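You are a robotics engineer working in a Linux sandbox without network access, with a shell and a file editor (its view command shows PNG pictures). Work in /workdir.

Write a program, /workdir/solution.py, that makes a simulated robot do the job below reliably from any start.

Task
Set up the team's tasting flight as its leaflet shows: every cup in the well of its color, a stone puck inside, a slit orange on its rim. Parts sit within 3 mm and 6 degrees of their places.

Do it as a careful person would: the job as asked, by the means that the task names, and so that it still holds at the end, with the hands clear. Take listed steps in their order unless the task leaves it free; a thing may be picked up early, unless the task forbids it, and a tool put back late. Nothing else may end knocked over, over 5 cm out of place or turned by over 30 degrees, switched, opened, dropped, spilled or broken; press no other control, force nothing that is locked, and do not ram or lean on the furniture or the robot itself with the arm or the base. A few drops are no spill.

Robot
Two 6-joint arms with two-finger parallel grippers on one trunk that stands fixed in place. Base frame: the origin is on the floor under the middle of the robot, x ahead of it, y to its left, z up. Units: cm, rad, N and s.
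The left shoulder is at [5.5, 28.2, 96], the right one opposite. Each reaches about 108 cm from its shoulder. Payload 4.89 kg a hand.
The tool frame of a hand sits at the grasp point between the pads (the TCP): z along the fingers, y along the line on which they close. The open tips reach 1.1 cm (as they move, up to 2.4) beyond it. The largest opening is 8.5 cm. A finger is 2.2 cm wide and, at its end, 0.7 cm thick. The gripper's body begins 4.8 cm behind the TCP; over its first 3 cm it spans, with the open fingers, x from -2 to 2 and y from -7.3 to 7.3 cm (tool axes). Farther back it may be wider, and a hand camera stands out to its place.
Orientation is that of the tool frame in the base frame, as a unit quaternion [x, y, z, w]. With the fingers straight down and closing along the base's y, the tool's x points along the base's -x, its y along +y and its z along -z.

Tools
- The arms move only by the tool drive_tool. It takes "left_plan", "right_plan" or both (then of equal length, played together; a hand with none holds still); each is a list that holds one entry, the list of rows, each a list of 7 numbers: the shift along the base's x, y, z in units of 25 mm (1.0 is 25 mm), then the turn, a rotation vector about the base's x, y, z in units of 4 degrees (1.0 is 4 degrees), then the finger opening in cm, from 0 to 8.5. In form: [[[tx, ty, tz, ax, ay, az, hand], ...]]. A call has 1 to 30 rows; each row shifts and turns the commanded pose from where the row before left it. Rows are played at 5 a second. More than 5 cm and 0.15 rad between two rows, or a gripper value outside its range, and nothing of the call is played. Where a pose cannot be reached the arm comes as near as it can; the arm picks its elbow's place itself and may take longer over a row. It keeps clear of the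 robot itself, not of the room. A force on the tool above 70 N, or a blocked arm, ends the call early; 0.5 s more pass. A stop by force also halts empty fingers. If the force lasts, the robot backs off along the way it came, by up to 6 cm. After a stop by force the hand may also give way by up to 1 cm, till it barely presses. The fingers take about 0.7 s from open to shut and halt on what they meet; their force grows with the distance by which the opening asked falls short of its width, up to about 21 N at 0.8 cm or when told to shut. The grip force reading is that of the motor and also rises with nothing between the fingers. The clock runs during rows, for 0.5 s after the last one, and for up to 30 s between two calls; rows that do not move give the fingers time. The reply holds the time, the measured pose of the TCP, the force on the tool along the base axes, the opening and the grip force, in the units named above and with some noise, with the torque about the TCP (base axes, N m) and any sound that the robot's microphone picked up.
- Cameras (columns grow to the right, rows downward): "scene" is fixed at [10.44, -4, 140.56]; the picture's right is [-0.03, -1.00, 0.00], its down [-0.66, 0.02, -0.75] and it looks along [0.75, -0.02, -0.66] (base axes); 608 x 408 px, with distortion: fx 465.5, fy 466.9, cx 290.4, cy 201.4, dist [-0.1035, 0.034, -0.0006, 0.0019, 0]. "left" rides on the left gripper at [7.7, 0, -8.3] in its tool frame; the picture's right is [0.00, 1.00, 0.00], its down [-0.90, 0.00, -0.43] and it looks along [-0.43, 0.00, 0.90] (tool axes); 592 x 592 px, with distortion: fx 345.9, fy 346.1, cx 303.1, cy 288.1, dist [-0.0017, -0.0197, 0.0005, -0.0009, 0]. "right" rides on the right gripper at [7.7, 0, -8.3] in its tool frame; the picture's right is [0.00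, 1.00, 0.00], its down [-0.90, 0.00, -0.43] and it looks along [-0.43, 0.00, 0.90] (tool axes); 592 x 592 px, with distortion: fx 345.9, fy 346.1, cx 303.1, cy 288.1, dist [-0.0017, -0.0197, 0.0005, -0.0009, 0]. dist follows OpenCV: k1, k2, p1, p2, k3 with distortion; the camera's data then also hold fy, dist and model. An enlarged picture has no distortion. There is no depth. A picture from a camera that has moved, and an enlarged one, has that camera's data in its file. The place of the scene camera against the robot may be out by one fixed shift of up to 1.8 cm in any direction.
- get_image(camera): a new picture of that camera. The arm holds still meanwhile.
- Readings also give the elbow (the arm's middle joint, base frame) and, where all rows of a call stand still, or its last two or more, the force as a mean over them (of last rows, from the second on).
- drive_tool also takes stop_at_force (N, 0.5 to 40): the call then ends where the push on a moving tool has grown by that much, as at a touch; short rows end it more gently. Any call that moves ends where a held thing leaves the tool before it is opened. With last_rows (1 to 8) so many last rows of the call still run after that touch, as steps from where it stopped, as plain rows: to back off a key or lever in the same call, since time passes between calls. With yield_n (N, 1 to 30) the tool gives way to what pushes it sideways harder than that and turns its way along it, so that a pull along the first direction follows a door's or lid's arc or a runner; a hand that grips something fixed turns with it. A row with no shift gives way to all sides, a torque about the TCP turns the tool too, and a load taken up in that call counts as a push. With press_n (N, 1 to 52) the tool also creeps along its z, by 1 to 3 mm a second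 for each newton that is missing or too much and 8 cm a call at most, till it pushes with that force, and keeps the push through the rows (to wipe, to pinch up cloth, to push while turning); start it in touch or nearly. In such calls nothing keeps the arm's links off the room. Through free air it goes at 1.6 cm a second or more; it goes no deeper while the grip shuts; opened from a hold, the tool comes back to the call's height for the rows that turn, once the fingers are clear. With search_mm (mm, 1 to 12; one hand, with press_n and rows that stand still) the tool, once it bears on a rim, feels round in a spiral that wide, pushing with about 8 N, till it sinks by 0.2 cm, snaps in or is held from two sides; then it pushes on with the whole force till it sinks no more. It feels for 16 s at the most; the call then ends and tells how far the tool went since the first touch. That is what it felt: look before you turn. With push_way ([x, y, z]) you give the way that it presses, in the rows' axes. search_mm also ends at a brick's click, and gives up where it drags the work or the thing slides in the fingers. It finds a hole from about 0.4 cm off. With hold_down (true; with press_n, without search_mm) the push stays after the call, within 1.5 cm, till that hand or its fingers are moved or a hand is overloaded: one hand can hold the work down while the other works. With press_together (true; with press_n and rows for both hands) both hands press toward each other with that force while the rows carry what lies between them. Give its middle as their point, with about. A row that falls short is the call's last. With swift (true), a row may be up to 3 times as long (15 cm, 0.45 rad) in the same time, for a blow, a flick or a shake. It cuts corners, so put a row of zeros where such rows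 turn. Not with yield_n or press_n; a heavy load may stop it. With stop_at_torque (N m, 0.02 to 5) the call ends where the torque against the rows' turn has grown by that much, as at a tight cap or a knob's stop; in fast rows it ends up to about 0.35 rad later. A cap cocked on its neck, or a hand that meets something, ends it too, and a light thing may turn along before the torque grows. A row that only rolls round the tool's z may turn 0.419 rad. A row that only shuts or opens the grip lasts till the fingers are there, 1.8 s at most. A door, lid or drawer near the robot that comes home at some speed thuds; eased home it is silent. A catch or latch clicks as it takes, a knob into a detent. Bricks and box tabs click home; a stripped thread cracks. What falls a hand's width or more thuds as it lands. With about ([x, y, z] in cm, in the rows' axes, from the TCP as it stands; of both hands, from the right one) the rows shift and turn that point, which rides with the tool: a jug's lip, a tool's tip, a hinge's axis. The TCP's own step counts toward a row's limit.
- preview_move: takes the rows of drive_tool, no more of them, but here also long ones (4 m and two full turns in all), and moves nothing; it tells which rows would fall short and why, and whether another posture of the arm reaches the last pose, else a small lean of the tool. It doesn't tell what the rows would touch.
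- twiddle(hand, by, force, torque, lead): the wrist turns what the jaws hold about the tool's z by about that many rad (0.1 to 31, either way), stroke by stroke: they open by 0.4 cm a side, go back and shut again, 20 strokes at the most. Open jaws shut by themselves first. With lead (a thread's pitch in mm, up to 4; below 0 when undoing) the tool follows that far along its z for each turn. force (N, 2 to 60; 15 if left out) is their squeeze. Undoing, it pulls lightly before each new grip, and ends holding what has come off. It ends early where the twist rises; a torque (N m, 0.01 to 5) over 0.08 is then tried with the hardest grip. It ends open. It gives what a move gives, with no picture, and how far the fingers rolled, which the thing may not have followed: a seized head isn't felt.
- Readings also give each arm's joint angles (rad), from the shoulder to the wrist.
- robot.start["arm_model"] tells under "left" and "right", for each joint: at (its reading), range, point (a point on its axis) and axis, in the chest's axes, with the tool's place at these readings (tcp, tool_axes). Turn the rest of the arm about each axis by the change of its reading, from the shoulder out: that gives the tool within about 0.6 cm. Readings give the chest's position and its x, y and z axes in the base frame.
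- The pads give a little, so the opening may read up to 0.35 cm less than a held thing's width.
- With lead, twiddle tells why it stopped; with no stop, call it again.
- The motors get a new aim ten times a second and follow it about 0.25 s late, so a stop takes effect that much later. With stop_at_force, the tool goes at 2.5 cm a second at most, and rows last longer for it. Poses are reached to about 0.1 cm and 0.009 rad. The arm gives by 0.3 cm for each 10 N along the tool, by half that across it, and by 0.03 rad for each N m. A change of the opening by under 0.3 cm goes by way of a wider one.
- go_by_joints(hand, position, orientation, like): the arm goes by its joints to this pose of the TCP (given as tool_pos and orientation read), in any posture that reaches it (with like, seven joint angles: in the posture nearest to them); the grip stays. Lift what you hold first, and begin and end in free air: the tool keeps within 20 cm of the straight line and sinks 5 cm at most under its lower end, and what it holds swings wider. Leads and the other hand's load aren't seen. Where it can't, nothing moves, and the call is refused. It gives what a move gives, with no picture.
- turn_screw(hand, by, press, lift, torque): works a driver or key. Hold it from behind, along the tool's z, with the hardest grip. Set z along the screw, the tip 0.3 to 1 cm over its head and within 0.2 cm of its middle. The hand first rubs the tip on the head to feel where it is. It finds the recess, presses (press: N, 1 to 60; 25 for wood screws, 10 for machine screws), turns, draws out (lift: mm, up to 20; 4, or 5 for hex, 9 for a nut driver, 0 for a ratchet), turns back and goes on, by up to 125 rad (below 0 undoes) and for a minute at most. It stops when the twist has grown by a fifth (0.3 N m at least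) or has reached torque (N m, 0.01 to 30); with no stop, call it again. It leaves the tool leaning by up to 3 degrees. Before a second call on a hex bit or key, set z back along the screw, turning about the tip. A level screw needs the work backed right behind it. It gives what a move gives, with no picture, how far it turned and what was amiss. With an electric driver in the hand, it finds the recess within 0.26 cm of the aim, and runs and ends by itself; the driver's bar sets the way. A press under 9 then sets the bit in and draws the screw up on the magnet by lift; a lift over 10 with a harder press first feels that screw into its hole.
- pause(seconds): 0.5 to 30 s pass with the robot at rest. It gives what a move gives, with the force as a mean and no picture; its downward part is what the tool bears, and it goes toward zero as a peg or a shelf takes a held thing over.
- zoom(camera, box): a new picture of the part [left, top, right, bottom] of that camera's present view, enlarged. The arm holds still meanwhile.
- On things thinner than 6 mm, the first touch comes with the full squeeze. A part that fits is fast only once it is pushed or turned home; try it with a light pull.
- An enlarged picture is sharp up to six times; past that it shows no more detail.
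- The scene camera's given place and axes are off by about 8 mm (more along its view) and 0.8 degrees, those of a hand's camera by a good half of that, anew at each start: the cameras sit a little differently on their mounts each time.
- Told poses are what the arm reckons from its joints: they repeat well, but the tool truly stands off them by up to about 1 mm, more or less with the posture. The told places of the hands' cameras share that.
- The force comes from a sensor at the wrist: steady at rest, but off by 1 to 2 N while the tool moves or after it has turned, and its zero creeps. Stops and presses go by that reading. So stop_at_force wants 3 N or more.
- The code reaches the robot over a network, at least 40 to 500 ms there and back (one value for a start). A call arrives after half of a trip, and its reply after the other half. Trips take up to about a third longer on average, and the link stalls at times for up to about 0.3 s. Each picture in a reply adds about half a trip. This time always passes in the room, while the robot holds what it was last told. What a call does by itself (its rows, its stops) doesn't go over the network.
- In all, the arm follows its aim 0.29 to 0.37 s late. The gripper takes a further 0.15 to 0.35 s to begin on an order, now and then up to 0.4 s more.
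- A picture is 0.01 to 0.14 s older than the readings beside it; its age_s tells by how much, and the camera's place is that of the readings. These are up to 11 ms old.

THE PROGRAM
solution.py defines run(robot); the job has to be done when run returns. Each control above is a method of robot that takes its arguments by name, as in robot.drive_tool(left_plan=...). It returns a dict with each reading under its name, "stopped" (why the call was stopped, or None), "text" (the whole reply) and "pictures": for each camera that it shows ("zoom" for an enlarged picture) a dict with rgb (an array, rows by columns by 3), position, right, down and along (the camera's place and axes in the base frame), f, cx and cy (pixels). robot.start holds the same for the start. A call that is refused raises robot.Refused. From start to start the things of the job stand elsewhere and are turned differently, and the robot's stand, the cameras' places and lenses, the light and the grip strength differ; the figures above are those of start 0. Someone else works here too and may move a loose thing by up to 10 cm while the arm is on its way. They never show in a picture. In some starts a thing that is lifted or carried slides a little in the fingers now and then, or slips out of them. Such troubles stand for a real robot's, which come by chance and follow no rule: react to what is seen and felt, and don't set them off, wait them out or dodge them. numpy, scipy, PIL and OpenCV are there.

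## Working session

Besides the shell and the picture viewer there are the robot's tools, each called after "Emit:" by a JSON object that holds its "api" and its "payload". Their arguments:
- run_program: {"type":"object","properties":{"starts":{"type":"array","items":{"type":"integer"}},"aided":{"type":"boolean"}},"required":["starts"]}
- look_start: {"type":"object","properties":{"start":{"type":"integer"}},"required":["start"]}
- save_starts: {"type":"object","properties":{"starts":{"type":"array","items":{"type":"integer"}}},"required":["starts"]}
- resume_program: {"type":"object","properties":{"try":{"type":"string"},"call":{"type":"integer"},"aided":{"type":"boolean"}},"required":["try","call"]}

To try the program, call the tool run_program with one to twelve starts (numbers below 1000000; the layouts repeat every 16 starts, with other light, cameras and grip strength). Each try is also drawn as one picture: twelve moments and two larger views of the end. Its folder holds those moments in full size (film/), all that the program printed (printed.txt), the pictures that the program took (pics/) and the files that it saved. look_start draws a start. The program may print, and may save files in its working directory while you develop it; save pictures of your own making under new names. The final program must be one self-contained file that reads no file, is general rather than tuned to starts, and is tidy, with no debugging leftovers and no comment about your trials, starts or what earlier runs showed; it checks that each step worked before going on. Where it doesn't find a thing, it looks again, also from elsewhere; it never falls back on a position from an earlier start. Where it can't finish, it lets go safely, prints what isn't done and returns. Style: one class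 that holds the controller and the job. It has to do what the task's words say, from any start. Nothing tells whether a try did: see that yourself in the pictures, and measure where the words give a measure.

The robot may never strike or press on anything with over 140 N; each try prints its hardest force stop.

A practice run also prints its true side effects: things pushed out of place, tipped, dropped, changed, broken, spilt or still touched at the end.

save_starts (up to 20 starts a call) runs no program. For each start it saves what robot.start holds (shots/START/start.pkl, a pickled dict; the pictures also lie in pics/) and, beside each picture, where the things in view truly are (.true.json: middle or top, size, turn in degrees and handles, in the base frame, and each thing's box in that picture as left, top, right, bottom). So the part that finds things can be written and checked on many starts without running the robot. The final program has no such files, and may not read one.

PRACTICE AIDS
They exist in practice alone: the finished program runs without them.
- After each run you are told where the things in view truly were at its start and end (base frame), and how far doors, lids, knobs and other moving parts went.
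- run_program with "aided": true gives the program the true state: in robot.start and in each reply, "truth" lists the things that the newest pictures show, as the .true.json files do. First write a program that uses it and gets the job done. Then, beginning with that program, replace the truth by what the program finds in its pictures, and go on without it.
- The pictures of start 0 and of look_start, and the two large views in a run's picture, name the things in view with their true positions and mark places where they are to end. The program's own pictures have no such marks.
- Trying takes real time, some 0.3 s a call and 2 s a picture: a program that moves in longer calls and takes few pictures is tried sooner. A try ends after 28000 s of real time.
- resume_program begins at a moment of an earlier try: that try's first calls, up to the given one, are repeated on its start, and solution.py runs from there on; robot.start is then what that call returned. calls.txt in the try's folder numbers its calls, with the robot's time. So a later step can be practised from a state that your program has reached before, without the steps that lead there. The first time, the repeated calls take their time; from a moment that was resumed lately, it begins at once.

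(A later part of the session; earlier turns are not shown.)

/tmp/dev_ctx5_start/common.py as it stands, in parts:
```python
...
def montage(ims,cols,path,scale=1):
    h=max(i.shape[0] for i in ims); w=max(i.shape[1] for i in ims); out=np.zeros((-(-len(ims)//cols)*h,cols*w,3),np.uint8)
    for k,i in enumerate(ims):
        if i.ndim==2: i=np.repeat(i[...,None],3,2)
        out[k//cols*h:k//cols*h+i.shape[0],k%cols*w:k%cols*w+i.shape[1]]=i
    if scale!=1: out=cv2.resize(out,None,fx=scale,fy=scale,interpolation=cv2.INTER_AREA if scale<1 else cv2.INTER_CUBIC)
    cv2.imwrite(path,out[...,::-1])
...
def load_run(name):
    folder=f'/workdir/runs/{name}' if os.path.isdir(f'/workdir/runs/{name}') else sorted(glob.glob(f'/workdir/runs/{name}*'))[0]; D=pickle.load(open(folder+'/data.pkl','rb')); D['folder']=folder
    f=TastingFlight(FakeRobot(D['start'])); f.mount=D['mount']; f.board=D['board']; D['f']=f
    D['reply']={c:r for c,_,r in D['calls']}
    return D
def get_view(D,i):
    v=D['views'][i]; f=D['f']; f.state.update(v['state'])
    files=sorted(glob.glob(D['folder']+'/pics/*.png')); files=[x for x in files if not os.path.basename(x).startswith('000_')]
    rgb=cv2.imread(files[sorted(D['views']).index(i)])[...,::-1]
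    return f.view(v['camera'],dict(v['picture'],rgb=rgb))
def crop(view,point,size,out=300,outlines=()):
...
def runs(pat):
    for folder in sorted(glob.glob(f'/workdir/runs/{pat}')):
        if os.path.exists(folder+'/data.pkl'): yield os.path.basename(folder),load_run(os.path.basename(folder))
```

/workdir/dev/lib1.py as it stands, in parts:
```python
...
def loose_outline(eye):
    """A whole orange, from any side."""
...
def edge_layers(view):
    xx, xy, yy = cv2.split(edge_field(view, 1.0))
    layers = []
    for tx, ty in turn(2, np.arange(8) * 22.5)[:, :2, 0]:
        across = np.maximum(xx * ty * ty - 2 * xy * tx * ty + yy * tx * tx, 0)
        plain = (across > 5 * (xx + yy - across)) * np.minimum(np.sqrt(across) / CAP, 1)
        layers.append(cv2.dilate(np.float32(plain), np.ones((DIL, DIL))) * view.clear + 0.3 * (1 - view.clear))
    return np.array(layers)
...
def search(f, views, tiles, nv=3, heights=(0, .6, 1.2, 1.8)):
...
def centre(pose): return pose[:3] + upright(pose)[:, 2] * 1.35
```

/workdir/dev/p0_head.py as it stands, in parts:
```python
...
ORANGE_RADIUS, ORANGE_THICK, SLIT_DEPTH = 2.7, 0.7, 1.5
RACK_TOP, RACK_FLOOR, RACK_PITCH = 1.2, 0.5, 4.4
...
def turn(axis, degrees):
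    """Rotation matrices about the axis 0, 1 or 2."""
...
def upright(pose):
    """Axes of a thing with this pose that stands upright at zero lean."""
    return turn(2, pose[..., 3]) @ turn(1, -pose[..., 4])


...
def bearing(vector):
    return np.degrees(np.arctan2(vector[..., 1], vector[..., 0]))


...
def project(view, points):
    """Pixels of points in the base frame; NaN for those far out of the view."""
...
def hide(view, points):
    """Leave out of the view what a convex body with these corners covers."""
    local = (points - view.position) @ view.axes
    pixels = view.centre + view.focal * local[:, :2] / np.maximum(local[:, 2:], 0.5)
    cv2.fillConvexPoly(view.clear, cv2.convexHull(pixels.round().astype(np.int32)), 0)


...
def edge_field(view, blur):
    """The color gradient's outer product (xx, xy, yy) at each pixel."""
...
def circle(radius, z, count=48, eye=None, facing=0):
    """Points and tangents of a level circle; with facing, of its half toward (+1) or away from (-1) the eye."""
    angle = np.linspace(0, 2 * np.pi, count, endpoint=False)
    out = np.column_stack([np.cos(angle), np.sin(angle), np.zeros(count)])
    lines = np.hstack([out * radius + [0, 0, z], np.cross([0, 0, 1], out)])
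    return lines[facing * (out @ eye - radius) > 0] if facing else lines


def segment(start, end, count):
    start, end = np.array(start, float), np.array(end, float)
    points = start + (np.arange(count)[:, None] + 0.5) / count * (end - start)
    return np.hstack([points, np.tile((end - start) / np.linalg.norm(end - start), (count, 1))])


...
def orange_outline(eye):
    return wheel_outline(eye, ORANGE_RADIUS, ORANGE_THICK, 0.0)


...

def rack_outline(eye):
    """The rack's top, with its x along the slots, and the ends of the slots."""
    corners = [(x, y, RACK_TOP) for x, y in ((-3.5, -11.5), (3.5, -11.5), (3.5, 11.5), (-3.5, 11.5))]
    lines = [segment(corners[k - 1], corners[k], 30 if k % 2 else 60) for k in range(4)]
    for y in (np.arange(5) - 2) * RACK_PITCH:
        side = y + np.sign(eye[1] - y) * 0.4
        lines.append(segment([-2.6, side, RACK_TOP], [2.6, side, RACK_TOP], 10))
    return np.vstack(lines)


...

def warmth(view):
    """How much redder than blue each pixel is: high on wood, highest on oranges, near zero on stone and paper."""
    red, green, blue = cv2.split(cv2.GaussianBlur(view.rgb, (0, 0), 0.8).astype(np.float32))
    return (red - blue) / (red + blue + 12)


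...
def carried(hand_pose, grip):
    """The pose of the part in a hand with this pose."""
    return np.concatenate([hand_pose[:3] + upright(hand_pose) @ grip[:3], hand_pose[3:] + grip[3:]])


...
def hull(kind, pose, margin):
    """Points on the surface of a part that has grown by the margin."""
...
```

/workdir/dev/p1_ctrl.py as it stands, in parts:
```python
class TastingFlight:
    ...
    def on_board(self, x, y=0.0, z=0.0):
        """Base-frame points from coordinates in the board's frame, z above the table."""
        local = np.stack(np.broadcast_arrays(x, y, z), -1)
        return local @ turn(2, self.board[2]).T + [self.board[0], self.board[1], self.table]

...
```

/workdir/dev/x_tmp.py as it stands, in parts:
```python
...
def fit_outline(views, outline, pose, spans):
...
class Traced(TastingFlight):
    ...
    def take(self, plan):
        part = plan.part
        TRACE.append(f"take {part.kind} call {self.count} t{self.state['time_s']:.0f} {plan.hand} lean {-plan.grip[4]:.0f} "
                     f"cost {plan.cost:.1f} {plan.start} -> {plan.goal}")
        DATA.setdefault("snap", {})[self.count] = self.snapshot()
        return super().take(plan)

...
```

```bash
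cd /workdir/dev; cat lib1.py t53.py b_fall.py x_drop_body.py x_dev.py common.py mk.sh mkb.sh mkres.py final.py
```

```text
from common import *
import time
SWAP=[1,0,2,4,3,5]
def loose_outline(eye):
    """A whole orange, from any side."""
    if abs(eye[1]) < 0.2 * eye[2]:
        return orange_outline(eye)
    face = np.array([0, np.copysign(ORANGE_THICK / 2, eye[1]), 0, 0, 0, 0])
    arc = circle(ORANGE_RADIUS, 0, 72)[1:36, [0, 2, 1, 3, 5, 4]]
    cut = np.vstack([segment([0.3 * side, 0, 0], [2.6 * side, 0, 0], 10) for side in (-1, 1)])
    slit = np.vstack([segment([x, 0, 0.1], [x, 0, SLIT_DEPTH - 0.1], 6) for x in (-0.21, 0.21)])
    behind = np.vstack([arc[arc[:, :3] @ eye > ORANGE_RADIUS ** 2], cut[:len(cut) * bool(eye[2] < 0)]])
    return np.vstack([arc + face, cut + face, slit + face, behind - face])

def slice_outline(eye):
    return loose_outline(eye[[1, 0, 2]])[:, SWAP]

def edge_layers(view):
    xx, xy, yy = cv2.split(edge_field(view, 1.0))
    layers = []
    for tx, ty in turn(2, np.arange(8) * 22.5)[:, :2, 0]:
        across = np.maximum(xx * ty * ty - 2 * xy * tx * ty + yy * tx * tx, 0)
        plain = (across > 5 * (xx + yy - across)) * np.minimum(np.sqrt(across) / CAP, 1)
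        layers.append(cv2.dilate(np.float32(plain), np.ones((DIL, DIL))) * view.clear + 0.3 * (1 - view.clear))
    return np.array(layers)
CAP,DIL=2.5,3
def scan(views, layers, guesses, shifts):
    scores = np.zeros((len(guesses), len(shifts)))
    for view, layer in zip(views, layers):
        middle = guesses[0][1][:3]
        moves = (project(view, middle + shifts) - project(view, middle)).round().astype(int) @ [1, layer.shape[2]]
        for score, (outline, pose) in zip(scores, guesses):
            axes = upright(pose)
            lines = outline((view.position - pose[:3]) @ axes)[::2]
            pixels = project(view, pose[:3] + lines[:, :3] @ axes.T)
            along = project(view, pose[:3] + (lines[:, :3] + 0.05 * lines[:, 3:]) @ axes.T) - pixels
            index = np.ravel_multi_index(np.nan_to_num([bearing(along) / 22.5, pixels[:, 1], pixels[:, 0]]).round().astype(int), layer.shape, mode=("wrap", "clip", "clip"))
            score += layer.take(index + moves[:, None], mode="clip").mean(1) / len(views)
    return scores

def search(f, views, tiles, nv=3, heights=(0, .6, 1.2, 1.8)):
    layers = {id(v): edge_layers(v) for v in views}
    shifts = np.array(list(itertools.product(np.arange(-3, 3, .25), np.arange(-3, 3, .25), [0])))@turn(2,f.board[2]).T
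    found = []
    for tile in tiles:
        ring = tile + circle(5, 1.5, 12)[:, :3]
        seeing = [v for v in views if v.camera in HANDS and sample(v.clear, project(v, ring)[None]).mean() > .9]
        seeing = sorted(seeing, key=lambda v: np.linalg.norm(v.position - tile))[:nv]
        if len(seeing) < 2: continue
        guesses = [(loose_outline, np.array([*tile[:2], tile[2] + z, yaw, 0])) for z in heights for yaw in range(0, 180, 6)]
        guesses += [(slice_outline, np.array([*tile[:2], tile[2] + z + .35, yaw, 90])) for z in heights if z!=.6 for yaw in range(0, 360, 8)]
        S = scan(seeing, [layers[id(v)] for v in seeing], guesses, shifts)
        i, j = np.unravel_index(S.argmax(), S.shape)
        found.append((S[i, j], guesses[i][0], guesses[i][1] + [*shifts[j], 0, 0], len(seeing)))
    found.sort(key=lambda x: -x[0]); out = []
    for x in found:
        if all(np.linalg.norm(centre(x[2]) - centre(y[2])) > 1.2 for y in out): out.append(x)
    return out
def centre(pose): return pose[:3] + upright(pose)[:, 2] * 1.35
import lib1
from lib1 import *
nv=int(sys.argv[2]); lib1.CAP=float(sys.argv[3]); lib1.DIL=int(sys.argv[4])
for name,D in runs(sys.argv[1]):
    f=D['f']; ids=[c for c in sorted(D['views']) if c>D['last']]
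    V=[get_view(D,c) for c in ids]
    T={tuple(t['centre']):t for c in ids for t in D['truth'].get(c,[]) if 'orange' in t['name']}
    for t in T.values():
        if t['tilt']<2 and abs(t['centre'][2]-75.9)<.1:
            for v in V: hide(v,hull('orange',np.array([*t['centre'][:2],74.5,t['yaw'],0]),.2))
    t0=time.time(); out=search(f,V,[f.on_board(x,y) for x in range(0,37,6) for y in range(-18,13,6)],nv)
    lost=[t for t in T.values() if not(t['tilt']<2 and abs(t['centre'][2]-75.9)<.1)]
    R=[]
    for sc,o,p,n in out[:14]:
        seeing=sorted([v for v in V if v.camera in HANDS and sample(v.clear,project(v,p[:3]+circle(2,1,8)[:,:3])[None]).mean()>.6],key=lambda v:np.linalg.norm(v.position-p[:3]))[:nv]
        q,share,seen=fit_outline(seeing,o,p,[.4,.4,.4,5,0])
        R.append((share,sc,o,q))
    R.sort(key=lambda r:-r[0]); s=''
    for share,sc,o,p in R[:len(lost)+3]:
        d=[np.linalg.norm(centre(p)-t['centre']) for t in lost]; k=int(np.argmin(d))
        s+=f" {o.__name__[0]}{share:.2f}/{sc:.2f}"+(f"[{k}:{d[k]:.1f}]" if d[k]<2.5 else '')
    print(name[-8:],len(lost),f'{time.time()-t0:.0f}s',s,flush=True)

def run(robot):
    f = Dropper(robot)
    rng = np.random.default_rng(int(abs(robot.start["pictures"]["scene"]["f"]) * 1000))
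    DATA["cases"] = []
    try:
        f.survey()
        f.ceiling = lambda: 81.7
        racked = [p for p in f.parts if p.kind == "orange"]
        known = []
        for k in rng.permutation(len(racked))[:4]:
            part = racked[k]
            goal = f.place_on(new_part("cup", f.place_of("cup", int(rng.integers(5)))), "orange")
            plan = f.plan(part, goal)
            if plan is None: continue
            try:
                f.take(plan)
                if rng.random() < 0.3:
                    f.set_fingers(plan.hand, 1.2)
                else:
                    f.armed = (rng.random() ** 2, ("travel",))
                    f.travel(plan.hand, f.lookout(plan.hand, "orange", goal, plan.grip))
            except Trouble as t:
                TRACE.append(f"TROUBLE {t}")
            f.armed = None
            f.stand(plan.hand, 3)
            f.let_go()
            f.parts = [p for p in f.parts if p is not part]
            views = f.rack_views()
            for hand in HANDS: f.park(hand)
            views.append(f.look("scene"))
            T = {tuple(t["centre"]): t for v in views for t in DATA["truth"].get(v.index, []) if "orange" in t["name"]}
            new = [t for t in T.values() if (t["tilt"] > 2 or abs(t["centre"][2] - 75.9) > 0.1)
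                   and all(np.linalg.norm(np.array(t["centre"]) - q) > 0.3 for q in known)]
            for t in new:
                spot = np.array(t["centre"]); known.append(spot)
                if spot[2] < 70: continue
                hand = f.nearer_hand(spot)
                close = f.tour(hand, [(spot, 22, f.heading(hand, spot) + roll, 12) for roll in (-110, 0, 110)])
                DATA["cases"].append(dict(truth=t, close=[v.index for v in close], coarse=[v.index for v in views]))
        DATA["last"] = f.count
        DATA["rack"], DATA["leaflet"] = f.rack, f.leaflet
        f.survey()
    except Exception:
        print(traceback.format_exc()[-400:]); TRACE.append(traceback.format_exc())
    open("trace.txt", "w").write("\n".join(TRACE) + "\n")
    DATA.update(mount=f.mount, board=f.board, start=robot.start)
    pickle.dump(DATA, open("data.pkl", "wb"))

class Dropper(Traced):
    """Lets things fall in mid-carry."""
    armed = None

    def call(self, control, **arguments):
        for hand in HANDS:
            rows = arguments.get(hand + "_plan", [[]])[0]
            if self.armed is not None and self.load[hand] and len(rows) > 3 and sys._getframe(2).f_code.co_name in self.armed[1] \
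                    and "stop_at_force" not in arguments:
                first = int(self.armed[0] * (len(rows) - 3))
                for row in rows[first:first + 5]:
                    row[6] = width_of(self.load[hand].part.kind) + 0.45
                TRACE.append(f"DROP {self.load[hand].part.kind} call {self.count + 1} row {first}/{len(rows)}")
                self.armed = None
        return super().call(control, **arguments)


# ---- development tail: tracing
import pickle, sys, time, traceback
np.set_printoptions(precision=2, suppress=True, linewidth=220)
TRACE, DATA = [], dict(views={}, fits=[], truth={}, calls=[])
_fit = fit_outline
ZOOM = False


def fit_outline(views, outline, pose, spans):
    result = _fit(views, outline, pose, spans)
    caller = sys._getframe(1).f_code.co_name
    if caller not in ("calibrate", "confirm", "<genexpr>"):
        name = getattr(outline, "__name__", "?")
        DATA["fits"].append(([v.index for v in views], name, np.array(pose, float), spans, result))
        d = result[0] - pose
        d[:3] = d[:3] @ turn(2, pose[3])
        TRACE.append(f"  fit {views[0].index} {name[:-8]} {result[0]} d{d} {result[1]:.2f}/{result[2]:.2f}")
    return result


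class Traced(TastingFlight):
    count = 0
    last = None

    def call(self, control, **arguments):
        reply = super().call(control, **arguments)
        self.count += 1
        hands = [h for h in HANDS if h + "_plan" in arguments]
        DATA["calls"].append((self.count, control, {k: v for k, v in reply.items() if k not in ("pictures", "truth")}))
        if reply.get("stopped"):
            TRACE.append(f"  call {self.count} STOP {reply['stopped'].split(': ')[-1][:60]} " + " ".join(
                f"{self.pose(h)} F{np.array(reply[h + '_force'])} gap {reply[h + '_finger_gap']}" for h in hands))
        if control == "get_image" and reply.get("truth"):
            DATA["truth"][self.count] = reply["truth"]
        return reply

    def view(self, camera, picture):
        view = super().view(camera, picture)
        view.index = self.count
        DATA["views"][self.count] = dict(
            camera=camera, state={k: v for k, v in self.state.items() if k.split("_")[0] in HANDS},
            picture={k: v for k, v in picture.items() if k != "rgb"})
        return view

    def log(self, *a):
        if a[0] not in ("leaflet",):
            TRACE.append("  " + " ".join(f"{x:.2f}" if isinstance(x, float) else str(x) for x in a))

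    def take(self, plan):
        part = plan.part
        TRACE.append(f"take {part.kind} call {self.count} t{self.state['time_s']:.0f} {plan.hand} lean {-plan.grip[4]:.0f} "
                     f"cost {plan.cost:.1f} {plan.start} -> {plan.goal}")
        DATA.setdefault("snap", {})[self.count] = self.snapshot()
        return super().take(plan)

    def snapshot(self):
        return pickle.dumps({k: getattr(self, k) for k in ("mount", "board", "rack", "leaflet", "parts")})

    def zoom_leaflet(self):
        for hand in HANDS:
            self.park(hand)
        scene = self.look("scene")
        axes = turn(2, self.board[2] + self.leaflet[2]) @ turn(0, -LEAFLET_LEAN)
        corners = self.on_board(*self.leaflet[:2]) + np.array([[x, 0, z] for x in (5, 22) for z in (1, 11)]) @ axes.T
        px = project(scene, corners)
        box = [int(v) for v in (*np.maximum(px.min(0), 0), *np.minimum(px.max(0), [607, 407]))]
        try:
            zoom = self.call("zoom", camera="scene", box=box)["pictures"]["zoom"]
            DATA["views"][self.count] = dict(camera="zoom", picture={k: v for k, v in zoom.items() if k != "rgb"})
            DATA["leaflet_zoom"] = (zoom, corners)
        except Exception as e:
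            TRACE.append(f"zoom failed {e}")

    def set_fingers(self, hand, opening):
        super().set_fingers(hand, opening)
        TRACE.append(f"  fingers {opening:.1f}: gap {self.state[hand + '_finger_gap']} grip {self.state[hand + '_grasp_force']} "
                     f"F{np.array(self.state[hand + '_force'])}")

    def survey(self):
        first = self.board is None
        DATA.setdefault("snap", {})[self.count] = self.snapshot()
        TRACE.append(f"survey call {self.count} t{self.state['time_s']:.0f}")
        super().survey()
        if first and ZOOM:
            self.zoom_leaflet()
        TRACE.append(f"survey done call {self.count} board {self.board} " + " ".join(p.kind[0] + str("" if p.well is None else p.well) for p in self.parts))


def run(robot):
    flight = Traced(robot)
    try:
        flight.work()
    except Exception:
        print(traceback.format_exc()[-400:]); TRACE.append(traceback.format_exc())
    print("calls", flight.count, "time", flight.state["time_s"])
    open("trace.txt", "w").write("\n".join(TRACE) + "\n")
    DATA.update(mount=flight.mount, board=flight.board, start=robot.start)
    pickle.dump(DATA, open("data.pkl", "wb"))
import sys,pickle,glob,numpy as np,cv2,os
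sys.path.insert(0,'/workdir/dev')
src=''.join(open(f).read() for f in sorted(glob.glob('/workdir/dev/p[0-9]_*.py')))
exec(compile(src,'flight','exec'))
np.set_printoptions(precision=2,suppress=True,linewidth=200)
class FakeRobot:
    class Refused(Exception): pass
    def __init__(s,start): s.start=start
def surveys(only=None):
    for p in sorted(glob.glob('/workdir/runs/008_start*/survey.pkl')):
        n=int(p.split('start')[-1].split('/')[0])
        if only and n not in only: continue
        yield n,pickle.load(open(p,'rb'))
def montage(ims,cols,path,scale=1):
    h=max(i.shape[0] for i in ims); w=max(i.shape[1] for i in ims); out=np.zeros((-(-len(ims)//cols)*h,cols*w,3),np.uint8)
    for k,i in enumerate(ims):
        if i.ndim==2: i=np.repeat(i[...,None],3,2)
        out[k//cols*h:k//cols*h+i.shape[0],k%cols*w:k%cols*w+i.shape[1]]=i
    if scale!=1: out=cv2.resize(out,None,fx=scale,fy=scale,interpolation=cv2.INTER_AREA if scale<1 else cv2.INTER_CUBIC)
    cv2.imwrite(path,out[...,::-1])
def reload_view(f,v):
    if v.camera!='scene': f.state.update(v.state)
    pic=dict(rgb=v.rgb,position=v.told_position,right=v.told_axes[:,0],down=v.told_axes[:,1],along=v.told_axes[:,2],f=v.focal[0],fy=v.focal[1],cx=v.centre[0],cy=v.centre[1],dist=v.dist)
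    w=f.view(v.camera,pic); w.state=getattr(v,'state',None); return w
def truth_of(d):
    T={}
    for t in d['truth']:
        for a in t or []: T[(a['name'],tuple(np.round(a['centre'],0)))]=a
    return list(T.values())
def draw(im,view,outline,pose,col=(0,255,255),k=1):
    pose=np.array(pose,float); L=outline((view.position-pose[:3])@upright(pose))
    for u in project(view,pose[:3]+L[:,:3]@upright(pose).T):
        if np.isfinite(u).all(): cv2.circle(im,tuple(np.round((u+.5)*k-.5).astype(int)),0 if k<3 else 1,col,-1)
def load_run(name):
    folder=f'/workdir/runs/{name}' if os.path.isdir(f'/workdir/runs/{name}') else sorted(glob.glob(f'/workdir/runs/{name}*'))[0]; D=pickle.load(open(folder+'/data.pkl','rb')); D['folder']=folder
    f=TastingFlight(FakeRobot(D['start'])); f.mount=D['mount']; f.board=D['board']; D['f']=f
    D['reply']={c:r for c,_,r in D['calls']}
    return D
def get_view(D,i):
    v=D['views'][i]; f=D['f']; f.state.update(v['state'])
    files=sorted(glob.glob(D['folder']+'/pics/*.png')); files=[x for x in files if not os.path.basename(x).startswith('000_')]
    rgb=cv2.imread(files[sorted(D['views']).index(i)])[...,::-1]
    return f.view(v['camera'],dict(v['picture'],rgb=rgb))
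def crop(view,point,size,out=300,outlines=()):
    u=project(view,np.array(point[:3],float)); s=view.focal[0]/np.linalg.norm(view.position-point[:3])*size; k=out/s
    M=np.array([[k,0,out/2-k*u[0]],[0,k,out/2-k*u[1]]]); im=cv2.warpAffine(view.rgb,M,(out,out),flags=cv2.INTER_CUBIC)
    for o,pose,*col in outlines:
        pose=np.array(pose,float); L=o((view.position-pose[:3])@upright(pose))
        for p in project(view,pose[:3]+L[:,:3]@upright(pose).T):
            if np.isfinite(p).all(): cv2.circle(im,tuple(np.round(M@[*p,1]).astype(int)),0,col[0] if col else (0,255,255),-1)
    return im

def runs(pat):
    for folder in sorted(glob.glob(f'/workdir/runs/{pat}')):
        if os.path.exists(folder+'/data.pkl'): yield os.path.basename(folder),load_run(os.path.basename(folder))
#!/bin/sh
cd /workdir && cat dev/p[0-9]_*.py dev/${1:-x_dev}.py > solution.py && python3 -c "import ast;ast.parse(open('/workdir/solution.py').read())" && wc -l solution.py
#!/bin/sh
# builds solution.py = parts + tracing + Dropper + the given body
cd /workdir && python3 - "$1" <<'P'
import sys
base=open('dev/x_dev.py').read().split('def run(robot)')[0]
open('dev/x_tmp.py','w').write(base+open('dev/x_drop_body.py').read()+open(f'dev/{sys.argv[1]}.py').read())
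P
dev/mk.sh x_tmp
"""usage: mkres.py TRY CALL BODY : builds solution.py that resumes with the class state of that try"""
import sys,base64,subprocess,pickle
sys.path.insert(0,'/workdir/dev')
from common import *
name,call,body=sys.argv[1],int(sys.argv[2]),sys.argv[3]
D=load_run(name); st={k:v for k,v in D['start'].items() if k not in('truth',)}
st['pictures']={c:{k:v for k,v in p.items() if k!='rgb'} for c,p in st['pictures'].items()}
state={}
for c,_,r in D['calls']:
    if c<=call: state.update(r)
snap=D.get('snap',{}); keys=[k for k in snap if k<=call]
snap=pickle.loads(snap[max(keys)]) if keys else dict(mount=D['mount'],board=D['board'])
blob=base64.b64encode(pickle.dumps(dict(start=st,state=state,snap=snap))).decode()
head=f'''
import base64
SAVED = pickle.loads(base64.b64decode("{blob}"))

def restore(cls, robot):
    flight = cls(SimpleNamespace(start=SAVED["start"]))
    flight.robot = robot
    flight.state.update(SAVED["state"]); flight.state.update(robot.start)
    flight.__dict__.update(SAVED["snap"])
    flight.aim = {{hand: flight.reading(hand) for hand in HANDS}}
    flight.opening = {{hand: min(round(flight.state[hand + "_finger_gap"], 1), OPEN) for hand in HANDS}}
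    return flight

def finish(flight):
    open("trace.txt", "w").write("\\n".join(TRACE) + "\\n")
    DATA.update(mount=flight.mount, board=flight.board, start=SAVED["start"])
    pickle.dump(DATA, open("data.pkl", "wb"))
'''
base=open('/workdir/dev/x_dev.py').read().split('def run(robot)')[0]
open('/workdir/dev/x_res.py','w').write(base+head+open(f'/workdir/dev/{body}.py').read())
subprocess.run(['/workdir/dev/mk.sh','x_res'])
"""builds the clean solution.py"""
import re,glob,ast
s=''.join(open(f).read() for f in sorted(glob.glob('/workdir/dev/p[0-9]_*.py')))
s=re.sub(r'\n    def log\(self, \*a\):\n        pass\n','',s)
s=re.sub(r'(?m)^ *self\.log\(.*\n','',s)
s=s.rstrip()+'\n\n\ndef run(robot):\n    TastingFlight(robot).work()\n'
ast.parse(s); assert '.log(' not in s
open('/workdir/solution.py','w').write(s); print(len(s.splitlines()),'lines; longest',max(map(len,s.splitlines())))
```

```bash
cd /workdir/dev; cat > t60.py <<'E'
from common import *
for name,D in runs('023*'):
    f=D['f']; s=name[-8:]
    for c in D['cases']:
        t=c['truth']; p=np.array(t['centre']); b=(p-f.on_board(0))@turn(2,f.board[2]); r=(p-D['rack'][:3])@upright(D['rack'])
        s+=f" | b({b[0]:.0f},{b[1]:.0f},{b[2]:.1f}) r({r[0]:.0f},{r[1]:.0f}) t{t['tilt']:.0f} n{len(c['close'])}"
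    print(s)
print(c['truth'])
E
python3 t60.py; grep -h "slots" ../runs/022_start108/trace.txt | head -8; grep -n "STOP\|TROUBLE" ../runs/022_start108/trace.txt | cut -c1-200 | tail -14
```

```text
start101 | b(11,-4,3.2) r(9,14) t0 n3 | b(26,-11,1.9) r(0,-0) t17 n3 | b(8,-4,3.2) r(9,16) t0 n3
start103 | b(12,-3,3.2) r(7,15) t0 n3 | b(11,-3,2.1) r(8,17) t90 n3 | b(12,-1,2.7) r(10,15) t90 n3
start104 | b(-9,6,0.3) r(17,34) t90 n3 | b(17,-9,2.6) r(3,8) t0 n3 | b(26,0,3.2) r(12,-1) t0 n3
start106 | b(21,-10,2.3) r(1,-4) t9 n3 | b(9,-11,2.6) r(2,7) t0 n3
start108 | b(20,1,3.2) r(12,3) t0 n3 | b(24,-10,1.9) r(0,-0) t13 n3 | b(26,-2,2.1) r(8,-3) t90 n3
start109 | b(27,-12,1.5) r(0,-1) t90 n3 | b(9,-2,2.1) r(9,17) t90 n3 | b(34,-12,1.5) r(0,-8) t90 n3
start111 | b(31,-14,2.6) r(-0,-7) t0 n3 | b(7,-1,2.9) r(8,18) t15 n3
_start47 | b(14,-6,2.9) r(5,10) t9 n3 | b(31,-14,2.6) r(-0,-7) t0 n3
_start48 | b(26,-8,2.0) r(6,-1) t14 n3 | b(15,-15,1.5) r(0,10) t90 n3 | b(18,-12,1.5) r(2,7) t90 n3 | b(33,-13,2.6) r(1,-8) t0 n3
_start61 | b(8,-0,1.7) r(11,18) t96 n3 | b(14,-3,3.2) r(9,11) t0 n3
_start66 | b(21,-4,3.2) r(10,-1) t0 n3
3_start7 | b(10,1,3.0) r(12,18) t17 n3 | b(25,-8,2.6) r(2,3) t0 n3 | b(26,-2,3.2) r(8,2) t0 n3
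{'name': 'orange half-wheel', 'centre': [90.9, -30.6, 77.2], 'size': [5.4, 0.7, 2.7], 'yaw': 111.0, 'tilt': 0, 'foot_top_z': [75.8, 78.5]}
  slots 0.62 0.72 0.82 0.70 0.77
  slots 0.65 0.19 0.50 0.16 0.38
  slots 0.67 0.13 0.53 0.18 0.42
  slots 0.75 0.13 0.54 0.14 0.39
  slots 0.62 0.29 0.49 0.14 0.41
  slots 0.69 0.15 0.51 0.14 0.41
  slots 0.62 0.15 0.54 0.14 0.41
  slots 0.54 0.14 0.52 0.13 0.40
450:  TROUBLE the hand met something over the orange
495:  call 472 STOP the force on the tool changed by as much as was asked; the c [ 87.26 -31.12  78.93  48.36   6.05] F[-0.8  0.3  0.4] gap 2.76
496:  TROUBLE the hand met something over the orange
550:  call 526 STOP the force on the tool changed by as much as was asked; the c [ 87.3  -31.11  78.85  48.87   5.9 ] F[-1.  -1.   0.6] gap 2.8
553:  TROUBLE the orange is not between the fingers
608:  call 584 STOP the force on the tool changed by as much as was asked; the c [ 87.29 -31.08  78.8   48.76   6.01] F[-1.1  0.5  0.7] gap 2.8
611:  TROUBLE the orange is not between the fingers
666:  call 642 STOP the force on the tool changed by as much as was asked; the c [ 87.28 -31.14  78.75  48.86   6.01] F[-0.4 -0.8  0.4] gap 2.8
669:  TROUBLE the orange is not between the fingers
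724:  call 700 STOP the force on the tool changed by as much as was asked; the c [ 87.41 -31.1   78.84  48.24   5.96] F[ 0.9 -1.4  0.6] gap 2.76
727:  TROUBLE the orange is not between the fingers
785:  call 765 STOP the force on the tool changed by as much as was asked; the c [ 85.89 -12.47  83.16   9.94  12.34] F[-0.8  0.4  0.6] gap 0.64
789:  TROUBLE no orange is found within reach
841:  TROUBLE no orange is found within reach
```

```bash
cd /workdir/dev; cp -r /workdir/dev /tmp/dev_ctx6_start
cat > t61.py <<'E'
import lib1
from lib1 import *
lib1.CAP=float(sys.argv[1]); lib1.DIL=int(sys.argv[2])
for name,D in runs(sys.argv[3]):
    f=D['f']
    for c in D['cases']:
        t=c['truth']; V=[get_view(D,i) for i in c['close']]
        T={tuple(a['centre']):a for i in c['close'] for a in D['truth'].get(i,[]) if 'orange' in a['name']}
        for a in T.values():
            if a['tilt']<2 and abs(a['centre'][2]-75.9)<.1:
                for v in V: hide(v,hull('orange',np.array([*a['centre'][:2],74.5,a['yaw'],0]),.2))
        lost=[a for a in T.values() if not(a['tilt']<2 and abs(a['centre'][2]-75.9)<.1)]
        t0=time.time(); spot=np.array([*t['centre'][:2],74])+[1.7,-2.2,0]
        out=search(f,V,[spot+turn(2,f.board[2])@[x,y,0] for x in (-6,0,6) for y in (-6,0,6)],3)
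        R=[]
        for sc,o,p,n in out[:6]:
            q,share,seen=fit_outline(V,o,p,[.4,.4,.4,5,20 if o is loose_outline else 10]); R.append((share,sc,o,q,seen))
        R.sort(key=lambda r:-r[0]); s=''
        for share,sc,o,p,seen in R[:4]:
            d=[np.linalg.norm(centre(p)-a['centre']) for a in lost]; k=int(np.argmin(d))
            s+=f" {o.__name__[0]}{share:.2f}/{sc:.2f}"+(f"[{'*' if lost[k]['centre']==t['centre'] else ''}{d[k]:.1f} l{p[4]:.0f}]" if d[k]<2.5 else '')
        print(name[-3:],f"z{t['centre'][2]-74:.1f} t{t['tilt']:.0f}",f'{time.time()-t0:.0f}s',s,flush=True)
E
(python3 t61.py 2.5 3 '023_start10*' > /tmp/a.txt & python3 t61.py 2.5 3 '023_start[4-7]*' > /tmp/b.txt; wait); cat /tmp/a.txt /tmp/b.txt
```

```text
101 z3.2 t0 7s  l0.78/0.81[*0.1 l-0] s0.59/0.69 s0.56/0.52 s0.45/0.58
101 z1.9 t17 6s  l0.47/0.50 l0.46/0.73 l0.45/0.55 s0.43/0.50
101 z3.2 t0 7s  l0.85/0.94[0.1 l-1] s0.58/0.69 s0.58/0.62 l0.57/0.63
103 z3.2 t0 7s  l0.74/0.83[*0.3 l-4] s0.57/0.65 s0.53/0.63 s0.49/0.57
103 z2.1 t90 6s  s0.81/0.80[0.1 l91] s0.58/0.61 s0.47/0.54 s0.44/0.70
103 z2.7 t90 7s  s0.79/0.83[*0.1 l90] l0.53/0.69 l0.47/0.65 s0.46/0.62
104 z0.3 t90 7s  s0.94/0.95[*0.1 l89] s0.54/0.62 s0.42/0.56 l0.37/0.53
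104 z2.6 t0 7s  l0.82/0.68[*0.1 l1] l0.46/0.57 l0.45/0.58 s0.43/0.56
104 z3.2 t0 8s  l0.85/0.88[*0.1 l0] l0.49/0.61[*0.7 l20] l0.46/0.57 l0.44/0.49
106 z2.3 t9 6s  l0.81/0.83[*0.1 l5] s0.60/0.66 l0.53/0.67[*1.2 l-5] s0.48/0.42
106 z2.6 t0 6s  l0.56/0.52[0.8 l7] s0.56/0.67 s0.49/0.51 s0.45/0.57
108 z3.2 t0 7s  l0.84/0.86[*0.1 l0] s0.51/0.66 s0.44/0.51 l0.39/0.68
108 z1.9 t13 7s  l0.55/0.57 l0.45/0.51 s0.44/0.56 l0.42/0.59[*0.8 l9]
108 z2.1 t90 7s  s0.94/0.96[*0.1 l89] l0.46/0.53[1.3 l-11] l0.36/0.76[0.7 l-15] s0.34/0.52[*1.7 l106]
109 z1.5 t90 7s  s0.93/0.99[*0.1 l90] l0.51/0.56 l0.50/0.61 l0.48/0.54
109 z2.1 t90 7s  s0.90/0.97[*0.1 l90] s0.57/0.53 s0.55/0.71 s0.44/0.65
109 z1.5 t90 8s  s0.96/0.97[*0.1 l92] l0.51/0.66 l0.50/0.57 l0.40/0.55
t47 z2.9 t9 7s  l0.71/0.84[*0.0 l9] s0.56/0.62 s0.51/0.62 l0.50/0.60
t47 z2.6 t0 7s  l0.67/0.84[*0.2 l11] l0.64/0.65 s0.48/0.56 l0.46/0.56
t48 z2.0 t14 6s  l0.85/0.74[*0.1 l-14] l0.53/0.55 s0.38/0.48 l0.35/0.36
t48 z1.5 t90 7s  s0.91/0.93[*0.0 l90] l0.48/0.55 l0.46/0.49 s0.43/0.59[*1.1 l76]
t48 z1.5 t90 6s  s0.94/0.95[0.1 l91] l0.80/0.76[0.1 l-14] s0.55/0.58 s0.48/0.54
t48 z2.6 t0 7s  l0.81/0.87[*0.1 l2] l0.45/0.52 l0.45/0.55 s0.43/0.46
t61 z1.7 t96 7s  s0.83/0.96[*0.1 l94] s0.54/0.68 l0.45/0.57 l0.35/0.59
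t61 z3.2 t0 7s  s0.83/0.93[0.2 l98] l0.83/0.78[*0.1 l1] s0.58/0.58[1.6 l79] s0.57/0.62
t66 z3.2 t0 7s  l0.80/0.78[*0.0 l-0] s0.49/0.59 s0.43/0.59 l0.38/0.49
rt7 z3.0 t17 7s  l0.77/0.69[*0.1 l16] s0.55/0.69 s0.50/0.65 l0.47/0.57
rt7 z2.6 t0 6s  l0.50/0.73 s0.44/0.59 l0.40/0.54 l0.40/0.50
rt7 z3.2 t0 7s  l0.83/0.80[*0.1 l0] l0.74/0.81[0.1 l0] l0.56/0.55 s0.51/0.60
```

```bash
cd /workdir/dev; cat > t62.py <<'E'
from lib1 import *
ims=[]
for name,k in (('023_start101',1),('023_start106',1),('023_start108',1),('023_start7',1)):
    D=load_run(name); c=D['cases'][k]; t=c['truth']; V=[get_view(D,i) for i in c['close']]
    best=max((fit_outline(V,loose_outline,[*(np.array(t['centre'])-upright(np.array([0,0,0,t['yaw'],s*t['tilt']]))[:,2]*1.35),t['yaw'],s*t['tilt']],[.1,.1,.1,1,2]) for s in (-1,1)),key=lambda r:r[1])
    print(name,t,best)
    ims+=[crop(v,np.array(t['centre']),11,300,[(loose_outline,best[0])]) for v in V]
montage(ims,3,'/tmp/m.png')
E
python3 t62.py
```

```text
023_start101 {'name': 'orange half-wheel', 'centre': [84.6, -36.5, 75.9], 'size': [5.4, 0.7, 2.7], 'yaw': 50.0, 'tilt': 17, 'foot_top_z': [74.5, 77.3]} (array([ 84.53, -36.83,  74.42,  51.75, -20.81]), np.float64(0.4782608695652174), np.float64(1.0))
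023_start106 {'name': 'orange half-wheel', 'centre': [69.3, -9.3, 76.6], 'size': [5.4, 0.7, 2.7], 'yaw': 4.0, 'tilt': 0, 'foot_top_z': [75.2, 77.9]} (array([69.24, -9.36, 75.12,  3.75, -1.25]), np.float64(0.7928802588996764), np.float64(1.0))
023_start108 {'name': 'orange half-wheel', 'centre': [87.6, -31.4, 75.9], 'size': [5.4, 0.7, 2.7], 'yaw': 49.0, 'tilt': 13, 'foot_top_z': [74.5, 77.3]} (array([ 87.8 , -31.42,  74.5 ,  47.31,  15.  ]), np.float64(0.547945205479452), np.float64(1.0))
023_start7 {'name': 'orange half-wheel', 'centre': [85.9, -34.1, 76.6], 'size': [5.4, 0.7, 2.7], 'yaw': 40.0, 'tilt': 0, 'foot_top_z': [75.2, 77.9]} (array([ 85.92, -34.07,  75.19,  40.25,   0.44]), np.float64(0.7903780068728522), np.float64(1.0))
```

View /tmp/m.png

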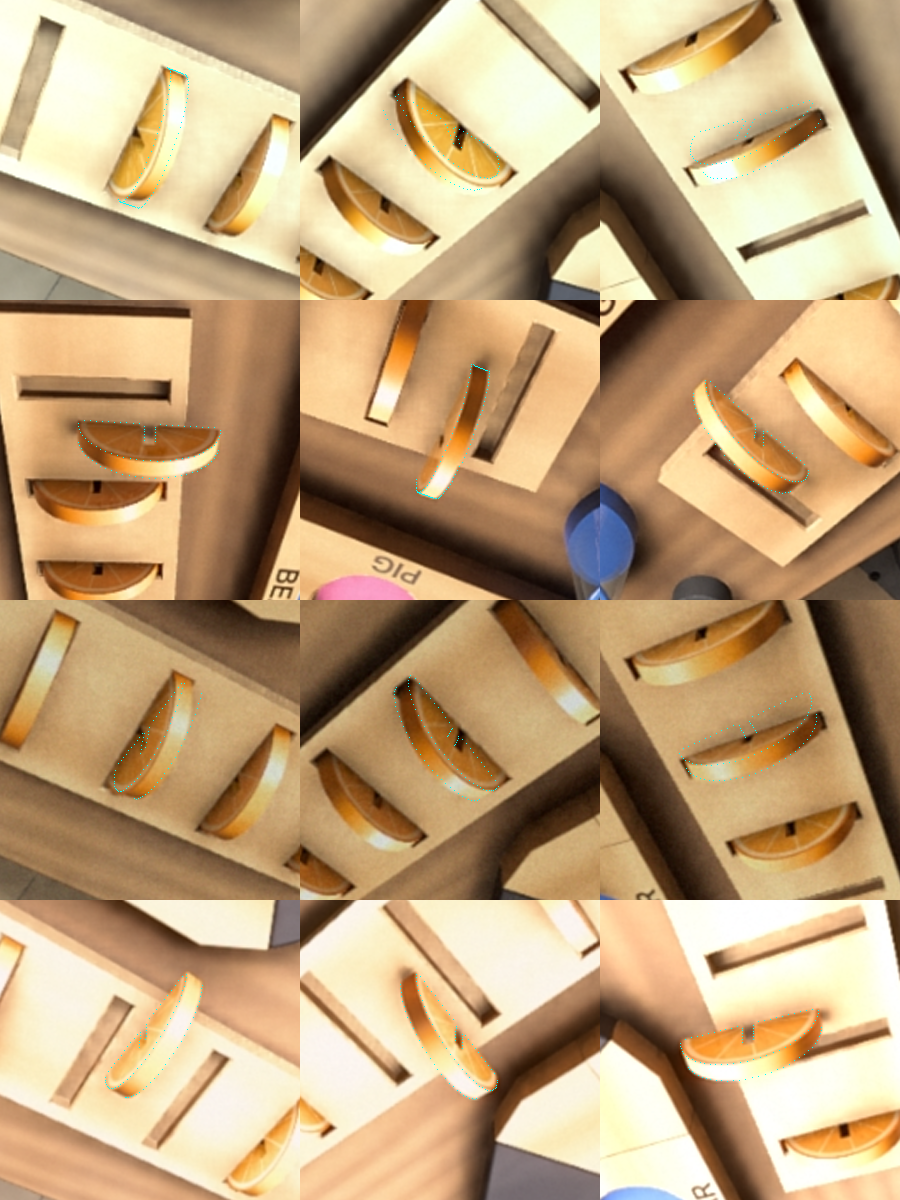

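```bash
cd /workdir/dev; python3 - <<'E'
s=open('p0_head.py').read()
s=s.replace('''def rack_outline(eye):''','''def loose_outline(eye):
    """A whole orange, with its cut and its slit where a face of it shows."""
    if abs(eye[1]) < 0.2 * eye[2]:
        return orange_outline(eye)
    face = np.array([0, np.copysign(ORANGE_THICK / 2, eye[1]), 0, 0, 0, 0])
    arc = circle(ORANGE_RADIUS, 0, 72)[1:36, [0, 2, 1, 3, 5, 4]]
    cut = np.vstack([segment([0.3 * side, 0, 0], [2.6 * side, 0, 0], 10) for side in (-1, 1)])
    slit = np.vstack([segment([x, 0, 0.1], [x, 0, SLIT_DEPTH - 0.1], 6) for x in (-0.21, 0.21)])
    behind = np.vstack([arc[arc[:, :3] @ eye > ORANGE_RADIUS ** 2], cut[:len(cut) * bool(eye[2] < 0)]])
    return np.vstack([arc + face, cut + face, slit + face, behind - face])


def slice_outline(eye, outline=loose_outline):
    """An orange whose y runs along its cut, so that it leans over onto a face."""
    return outline(eye[[1, 0, 2]])[:, [1, 0, 2, 4, 3, 5]]


def slumped_outline(eye):
    """An orange that leans against a wall of its slot."""
    return slice_outline(eye, racked_outline)


def rack_outline(eye):''')
s=s.replace('''def warmth(view):''','''def edge_layers(view):
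    """For each of eight directions, a picture of where a plain edge runs that way."""
    if "layers" not in view.fields:
        xx, xy, yy = cv2.split(edge_field(view, 1.0))
        layers = []
        for tx, ty in turn(2, np.arange(8) * 22.5)[:, :2, 0]:
            across = np.maximum(xx * ty * ty - 2 * xy * tx * ty + yy * tx * tx, 0)
            plain = np.float32((across > 5 * (xx + yy - across)) * np.minimum(np.sqrt(across) / 2.5, 1))
            layers.append(cv2.dilate(plain, np.ones((3, 3))) * view.clear + 0.3 * (1 - view.clear))
        view.fields["layers"] = np.array(layers)
    return view.fields["layers"]


def scan_outline(views, outline, poses, span):
    """A quick, rough search among these poses and their level shifts by up to the span: (score, pose)."""
    steps = np.arange(-span, span, 0.2)
    shifts = np.array(list(itertools.product(steps, steps, [0], [0], [0])))
    scores = np.zeros((len(poses), len(shifts)))
    for view, (score, pose) in itertools.product(views, zip(scores, poses)):
        layers, axes = edge_layers(view), upright(pose)
        lines = outline((view.position - pose[:3]) @ axes)[::2]
        points = pose[:3] + lines[:, :3] @ axes.T
        pixels, middle = project(view, points), points.mean(0)
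        directions = bearing(project(view, points + 0.05 * lines[:, 3:] @ axes.T) - pixels) / 22.5
        cells = np.nan_to_num([directions, pixels[:, 1], pixels[:, 0]]).round().astype(int)
        moves = np.nan_to_num(project(view, middle + shifts[:, :3]) - project(view, middle)).round().astype(int)
        index = np.ravel_multi_index(cells, layers.shape, mode=("wrap", "clip", "clip"))
        score += layers.take(index + moves @ [[1], [layers.shape[2]]], mode="clip").mean(1)
    row, column = np.unravel_index(scores.argmax(), scores.shape)
    return scores[row, column] / len(views), poses[row] + shifts[column]


def warmth(view):''')
open('p0_head.py','w').write(s)
E
cat > t63.py <<'E'
from common import *
import time
def centre(pose): return pose[:3] + upright(pose)[:, 2] * 1.35
def search(f,views,spot):
    rests=[(loose_outline,np.array([[0,0,z,yaw,0] for z in (0,.6,1.2,1.8,6.5) for yaw in range(0,180,6)])),
           (slice_outline,np.array([[0,0,z+.35,yaw,90] for z in (0,1.2,1.8,6.5) for yaw in range(0,360,8)]))]
    found=[]
    for x,y in itertools.product((-4,0,4),repeat=2):
        for o,P in rests:
            sc,p=scan_outline(views,o,P+[spot[0]+x,spot[1]+y,74,0,0],2.0); found.append((sc,o,p))
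    found.sort(key=lambda x:-x[0]); return found
for name,D in runs(sys.argv[1]):
    f=D['f']
    for c in D['cases']:
        t=c['truth']; V=[get_view(D,i) for i in c['close']]
        T={tuple(a['centre']):a for i in c['close'] for a in D['truth'].get(i,[]) if 'orange' in a['name']}
        slots=[carried(D['rack'],np.array([0,y,RACK_FLOOR,90,0])) for y in (np.arange(5)-2)*RACK_PITCH]
        s2=''
        for q in slots:
            if np.linalg.norm(q[:2]-t['centre'][:2])<9:
                p,share,seen=fit_outline(V,slumped_outline,q,[.25,.3,0,0,18])
                k=[a for a in T.values() if np.linalg.norm(np.array(a['centre'])-centre(q))<.9]
                s2+=f" {'F%d'%k[0]['tilt'] if k else 'e'}:{share:.2f}/{p[4]:.0f}"
        for a in T.values():
            if a['tilt']<2 and abs(a['centre'][2]-75.9)<.1:
                for v in V: hide(v,hull('orange',np.array([*a['centre'][:2],74.5,a['yaw'],0]),.2))
        lost=[a for a in T.values() if not(a['tilt']<2 and abs(a['centre'][2]-75.9)<.1)]
        t0=time.time(); spot=np.array([*t['centre'][:2],74])+[1.7,-2.2,0]
        out=search(f,V,spot); t1=time.time()
        R=[]
        for n,(sc,o,p) in enumerate(out[:6]):
            q,share,seen=fit_outline(V,o,p,[.4,.4,.4,5,20 if o is loose_outline else 10]); R.append((share,sc,o,q,n))
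        R.sort(key=lambda r:-r[0]); s=''
        for share,sc,o,p,n in R[:3]:
            d=[np.linalg.norm(centre(p)-a['centre']) for a in lost]; k=int(np.argmin(d))
            s+=f" {o.__name__[0]}{share:.2f}/{sc:.2f}#{n}"+(f"[{'*' if lost[k]['centre']==t['centre'] else ''}{d[k]:.1f} l{p[4]:.0f}]" if d[k]<2.5 else '')
        print(name[-3:],f"z{t['centre'][2]-74:.1f} t{t['tilt']:.0f}",f'{t1-t0:.0f}s',s,'|',s2,flush=True)
E
(python3 t63.py '023_start10*' > /tmp/a.txt & python3 t63.py '023_start[4-7]*' > /tmp/b.txt;python3 t63.py '023_start11*' >> /tmp/b.txt; wait); cat /tmp/a.txt /tmp/b.txt
```

```text
101 z3.2 t0 4s  l0.78/0.85#0[*0.1 l0] l0.78/0.66#2[*0.1 l0] s0.53/0.67#1 | 
101 z1.9 t17 4s  l0.64/0.62#3 l0.57/0.61#4 l0.47/0.71#0[*0.3 l-12] |  F0:0.73/0 F0:0.70/-0 F17:0.68/15 e:0.40/-12
101 z3.2 t0 4s  l0.84/0.92#0[0.1 l-1] l0.76/0.88#1[*0.0 l0] s0.57/0.65#2 | 
103 z3.2 t0 4s  l0.76/0.65#5[*0.1 l1] l0.75/0.82#0[*0.1 l-1] l0.57/0.67#2[*0.9 l4] | 
103 z2.1 t90 4s  s0.81/0.80#0[0.1 l91] s0.78/0.75#1[0.1 l90] s0.52/0.66#2 | 
103 z2.7 t90 4s  s0.81/0.80#0[*0.1 l90] s0.57/0.74#1[0.3 l98] l0.46/0.65#3 | 
104 z0.3 t90 4s  s0.94/0.78#1[*0.1 l89] s0.94/0.94#0[*0.1 l89] s0.47/0.57#2 | 
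104 z2.6 t0 4s  l0.83/0.72#0[*0.1 l-0] l0.83/0.58#5[*0.1 l0] l0.47/0.60#2 |  e:0.37/-14 e:0.60/-24 F0:0.76/-1
104 z3.2 t0 4s  l0.85/0.62#3[*0.1 l-0] l0.85/0.90#0[*0.1 l0] l0.85/0.71#1[*0.1 l0] | 
106 z2.3 t9 4s  l0.83/0.82#0[*0.1 l6] l0.52/0.68#1[*1.2 l0] l0.52/0.57#5[*1.2 l-2] |  F0:0.70/-2 e:0.45/-0 F0:0.74/1 F0:0.71/0
106 z2.6 t0 4s  l0.79/0.77#0[*0.1 l-1] l0.78/0.62#3[*0.1 l-1] l0.78/0.57#4[*0.1 l-2] |  F0:0.70/0 F0:0.73/0 e:0.50/15
108 z3.2 t0 4s  l0.83/0.72#2[*0.1 l0] l0.83/0.88#0[*0.1 l-0] l0.83/0.73#1[*0.1 l0] | 
108 z1.9 t13 3s  l0.55/0.56#4 l0.53/0.61#3 l0.41/0.62#2[*0.8 l8] |  F0:0.73/-0 F0:0.71/-1 F13:0.69/13 F0:0.73/-0
108 z2.1 t90 4s  s0.94/0.98#0[*0.1 l89] s0.93/0.90#1[*0.1 l89] s0.41/0.60#2[*0.4 l91] |  e:0.51/-23 F12:0.77/12
109 z1.5 t90 4s  s0.93/0.98#0[*0.1 l90] s0.92/0.80#1[*0.1 l85] l0.65/0.61#3 |  F0:0.77/-0 F0:0.74/-0 e:0.49/-16 F0:0.73/-0
109 z2.1 t90 3s  s0.90/0.97#0[*0.1 l90] s0.53/0.64#3 s0.51/0.72#1 | 
109 z1.5 t90 3s  s0.96/0.99#0[*0.1 l91] s0.81/0.63#4[*0.6 l78] l0.56/0.65#1 |  e:0.41/22 e:0.46/-15 e:0.45/-0
t47 z2.9 t9 4s  l0.72/0.67#1[*0.1 l3] l0.72/0.80#0[*0.1 l3] l0.57/0.56#5[*0.2 l-9] |  F0:0.73/-1 F0:0.76/0
t47 z2.6 t0 4s  l0.67/0.81#0[*0.2 l11] l0.67/0.76#1[*0.2 l12] l0.56/0.61#2[*0.5 l-2] |  e:0.51/-17 F0:0.70/2 e:0.59/14
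t48 z2.0 t14 4s  l0.85/0.72#1[*0.1 l-12] l0.85/0.66#3[*0.1 l-12] l0.84/0.82#0[*0.1 l-12] |  e:0.55/-25 F0:0.79/-0 F0:0.77/0
t48 z1.5 t90 4s  s0.91/0.97#0[*0.0 l90] s0.85/0.64#1[*0.2 l86] s0.48/0.56#3[*2.3 l103] |  F0:0.75/-0 e:0.50/-7
t48 z1.5 t90 3s  s0.95/0.98#0[*0.1 l90] s0.94/0.97#1[0.1 l90] s0.94/0.84#2[0.1 l91] |  F0:0.74/-0 e:0.61/-24 e:0.46/-10
t48 z2.6 t0 4s  l0.81/0.68#2[*0.1 l2] l0.81/0.67#3[*0.1 l3] l0.80/0.86#0[*0.1 l2] |  e:0.40/-17 e:0.38/-16 F0:0.75/0
t61 z1.7 t96 4s  s0.84/0.96#0[*0.1 l94] s0.68/0.66#1[*0.4 l80] s0.51/0.62#2 | 
t61 z3.2 t0 4s  l0.82/0.85#0[*0.1 l1] s0.57/0.63#1 s0.55/0.57#5 | 
t66 z3.2 t0 4s  l0.80/0.59#3[*0.0 l-1] l0.80/0.90#0[*0.0 l-0] l0.80/0.62#2[*0.0 l-0] | 
rt7 z3.0 t17 4s  l0.78/0.78#0[*0.1 l16] l0.58/0.59#5[*0.5 l5] l0.57/0.61#3[*0.4 l-9] | 
rt7 z2.6 t0 3s  l0.80/0.67#3[*0.1 l0] l0.79/0.89#0[*0.1 l0] l0.79/0.69#2[*0.0 l0] |  F0:0.65/1 e:0.63/-24 e:0.57/-17 F0:0.69/-1
rt7 z3.2 t0 4s  l0.83/0.78#0[*0.1 l-0] l0.83/0.74#1[*0.1 l-0] l0.73/0.62#2[0.1 l-0] |  e:0.62/-23 e:0.55/-12
111 z2.6 t0 3s  l0.80/0.65#4[*0.3 l-0] l0.79/0.67#3[*0.3 l0] l0.79/0.86#1[*0.3 l3] |  e:0.58/-14 F0:0.77/-1 F0:0.77/1
111 z2.9 t15 4s  l0.80/0.66#4[*0.2 l-13] l0.79/0.78#1[*0.1 l-15] l0.79/0.66#3[*0.2 l-15] | 
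```

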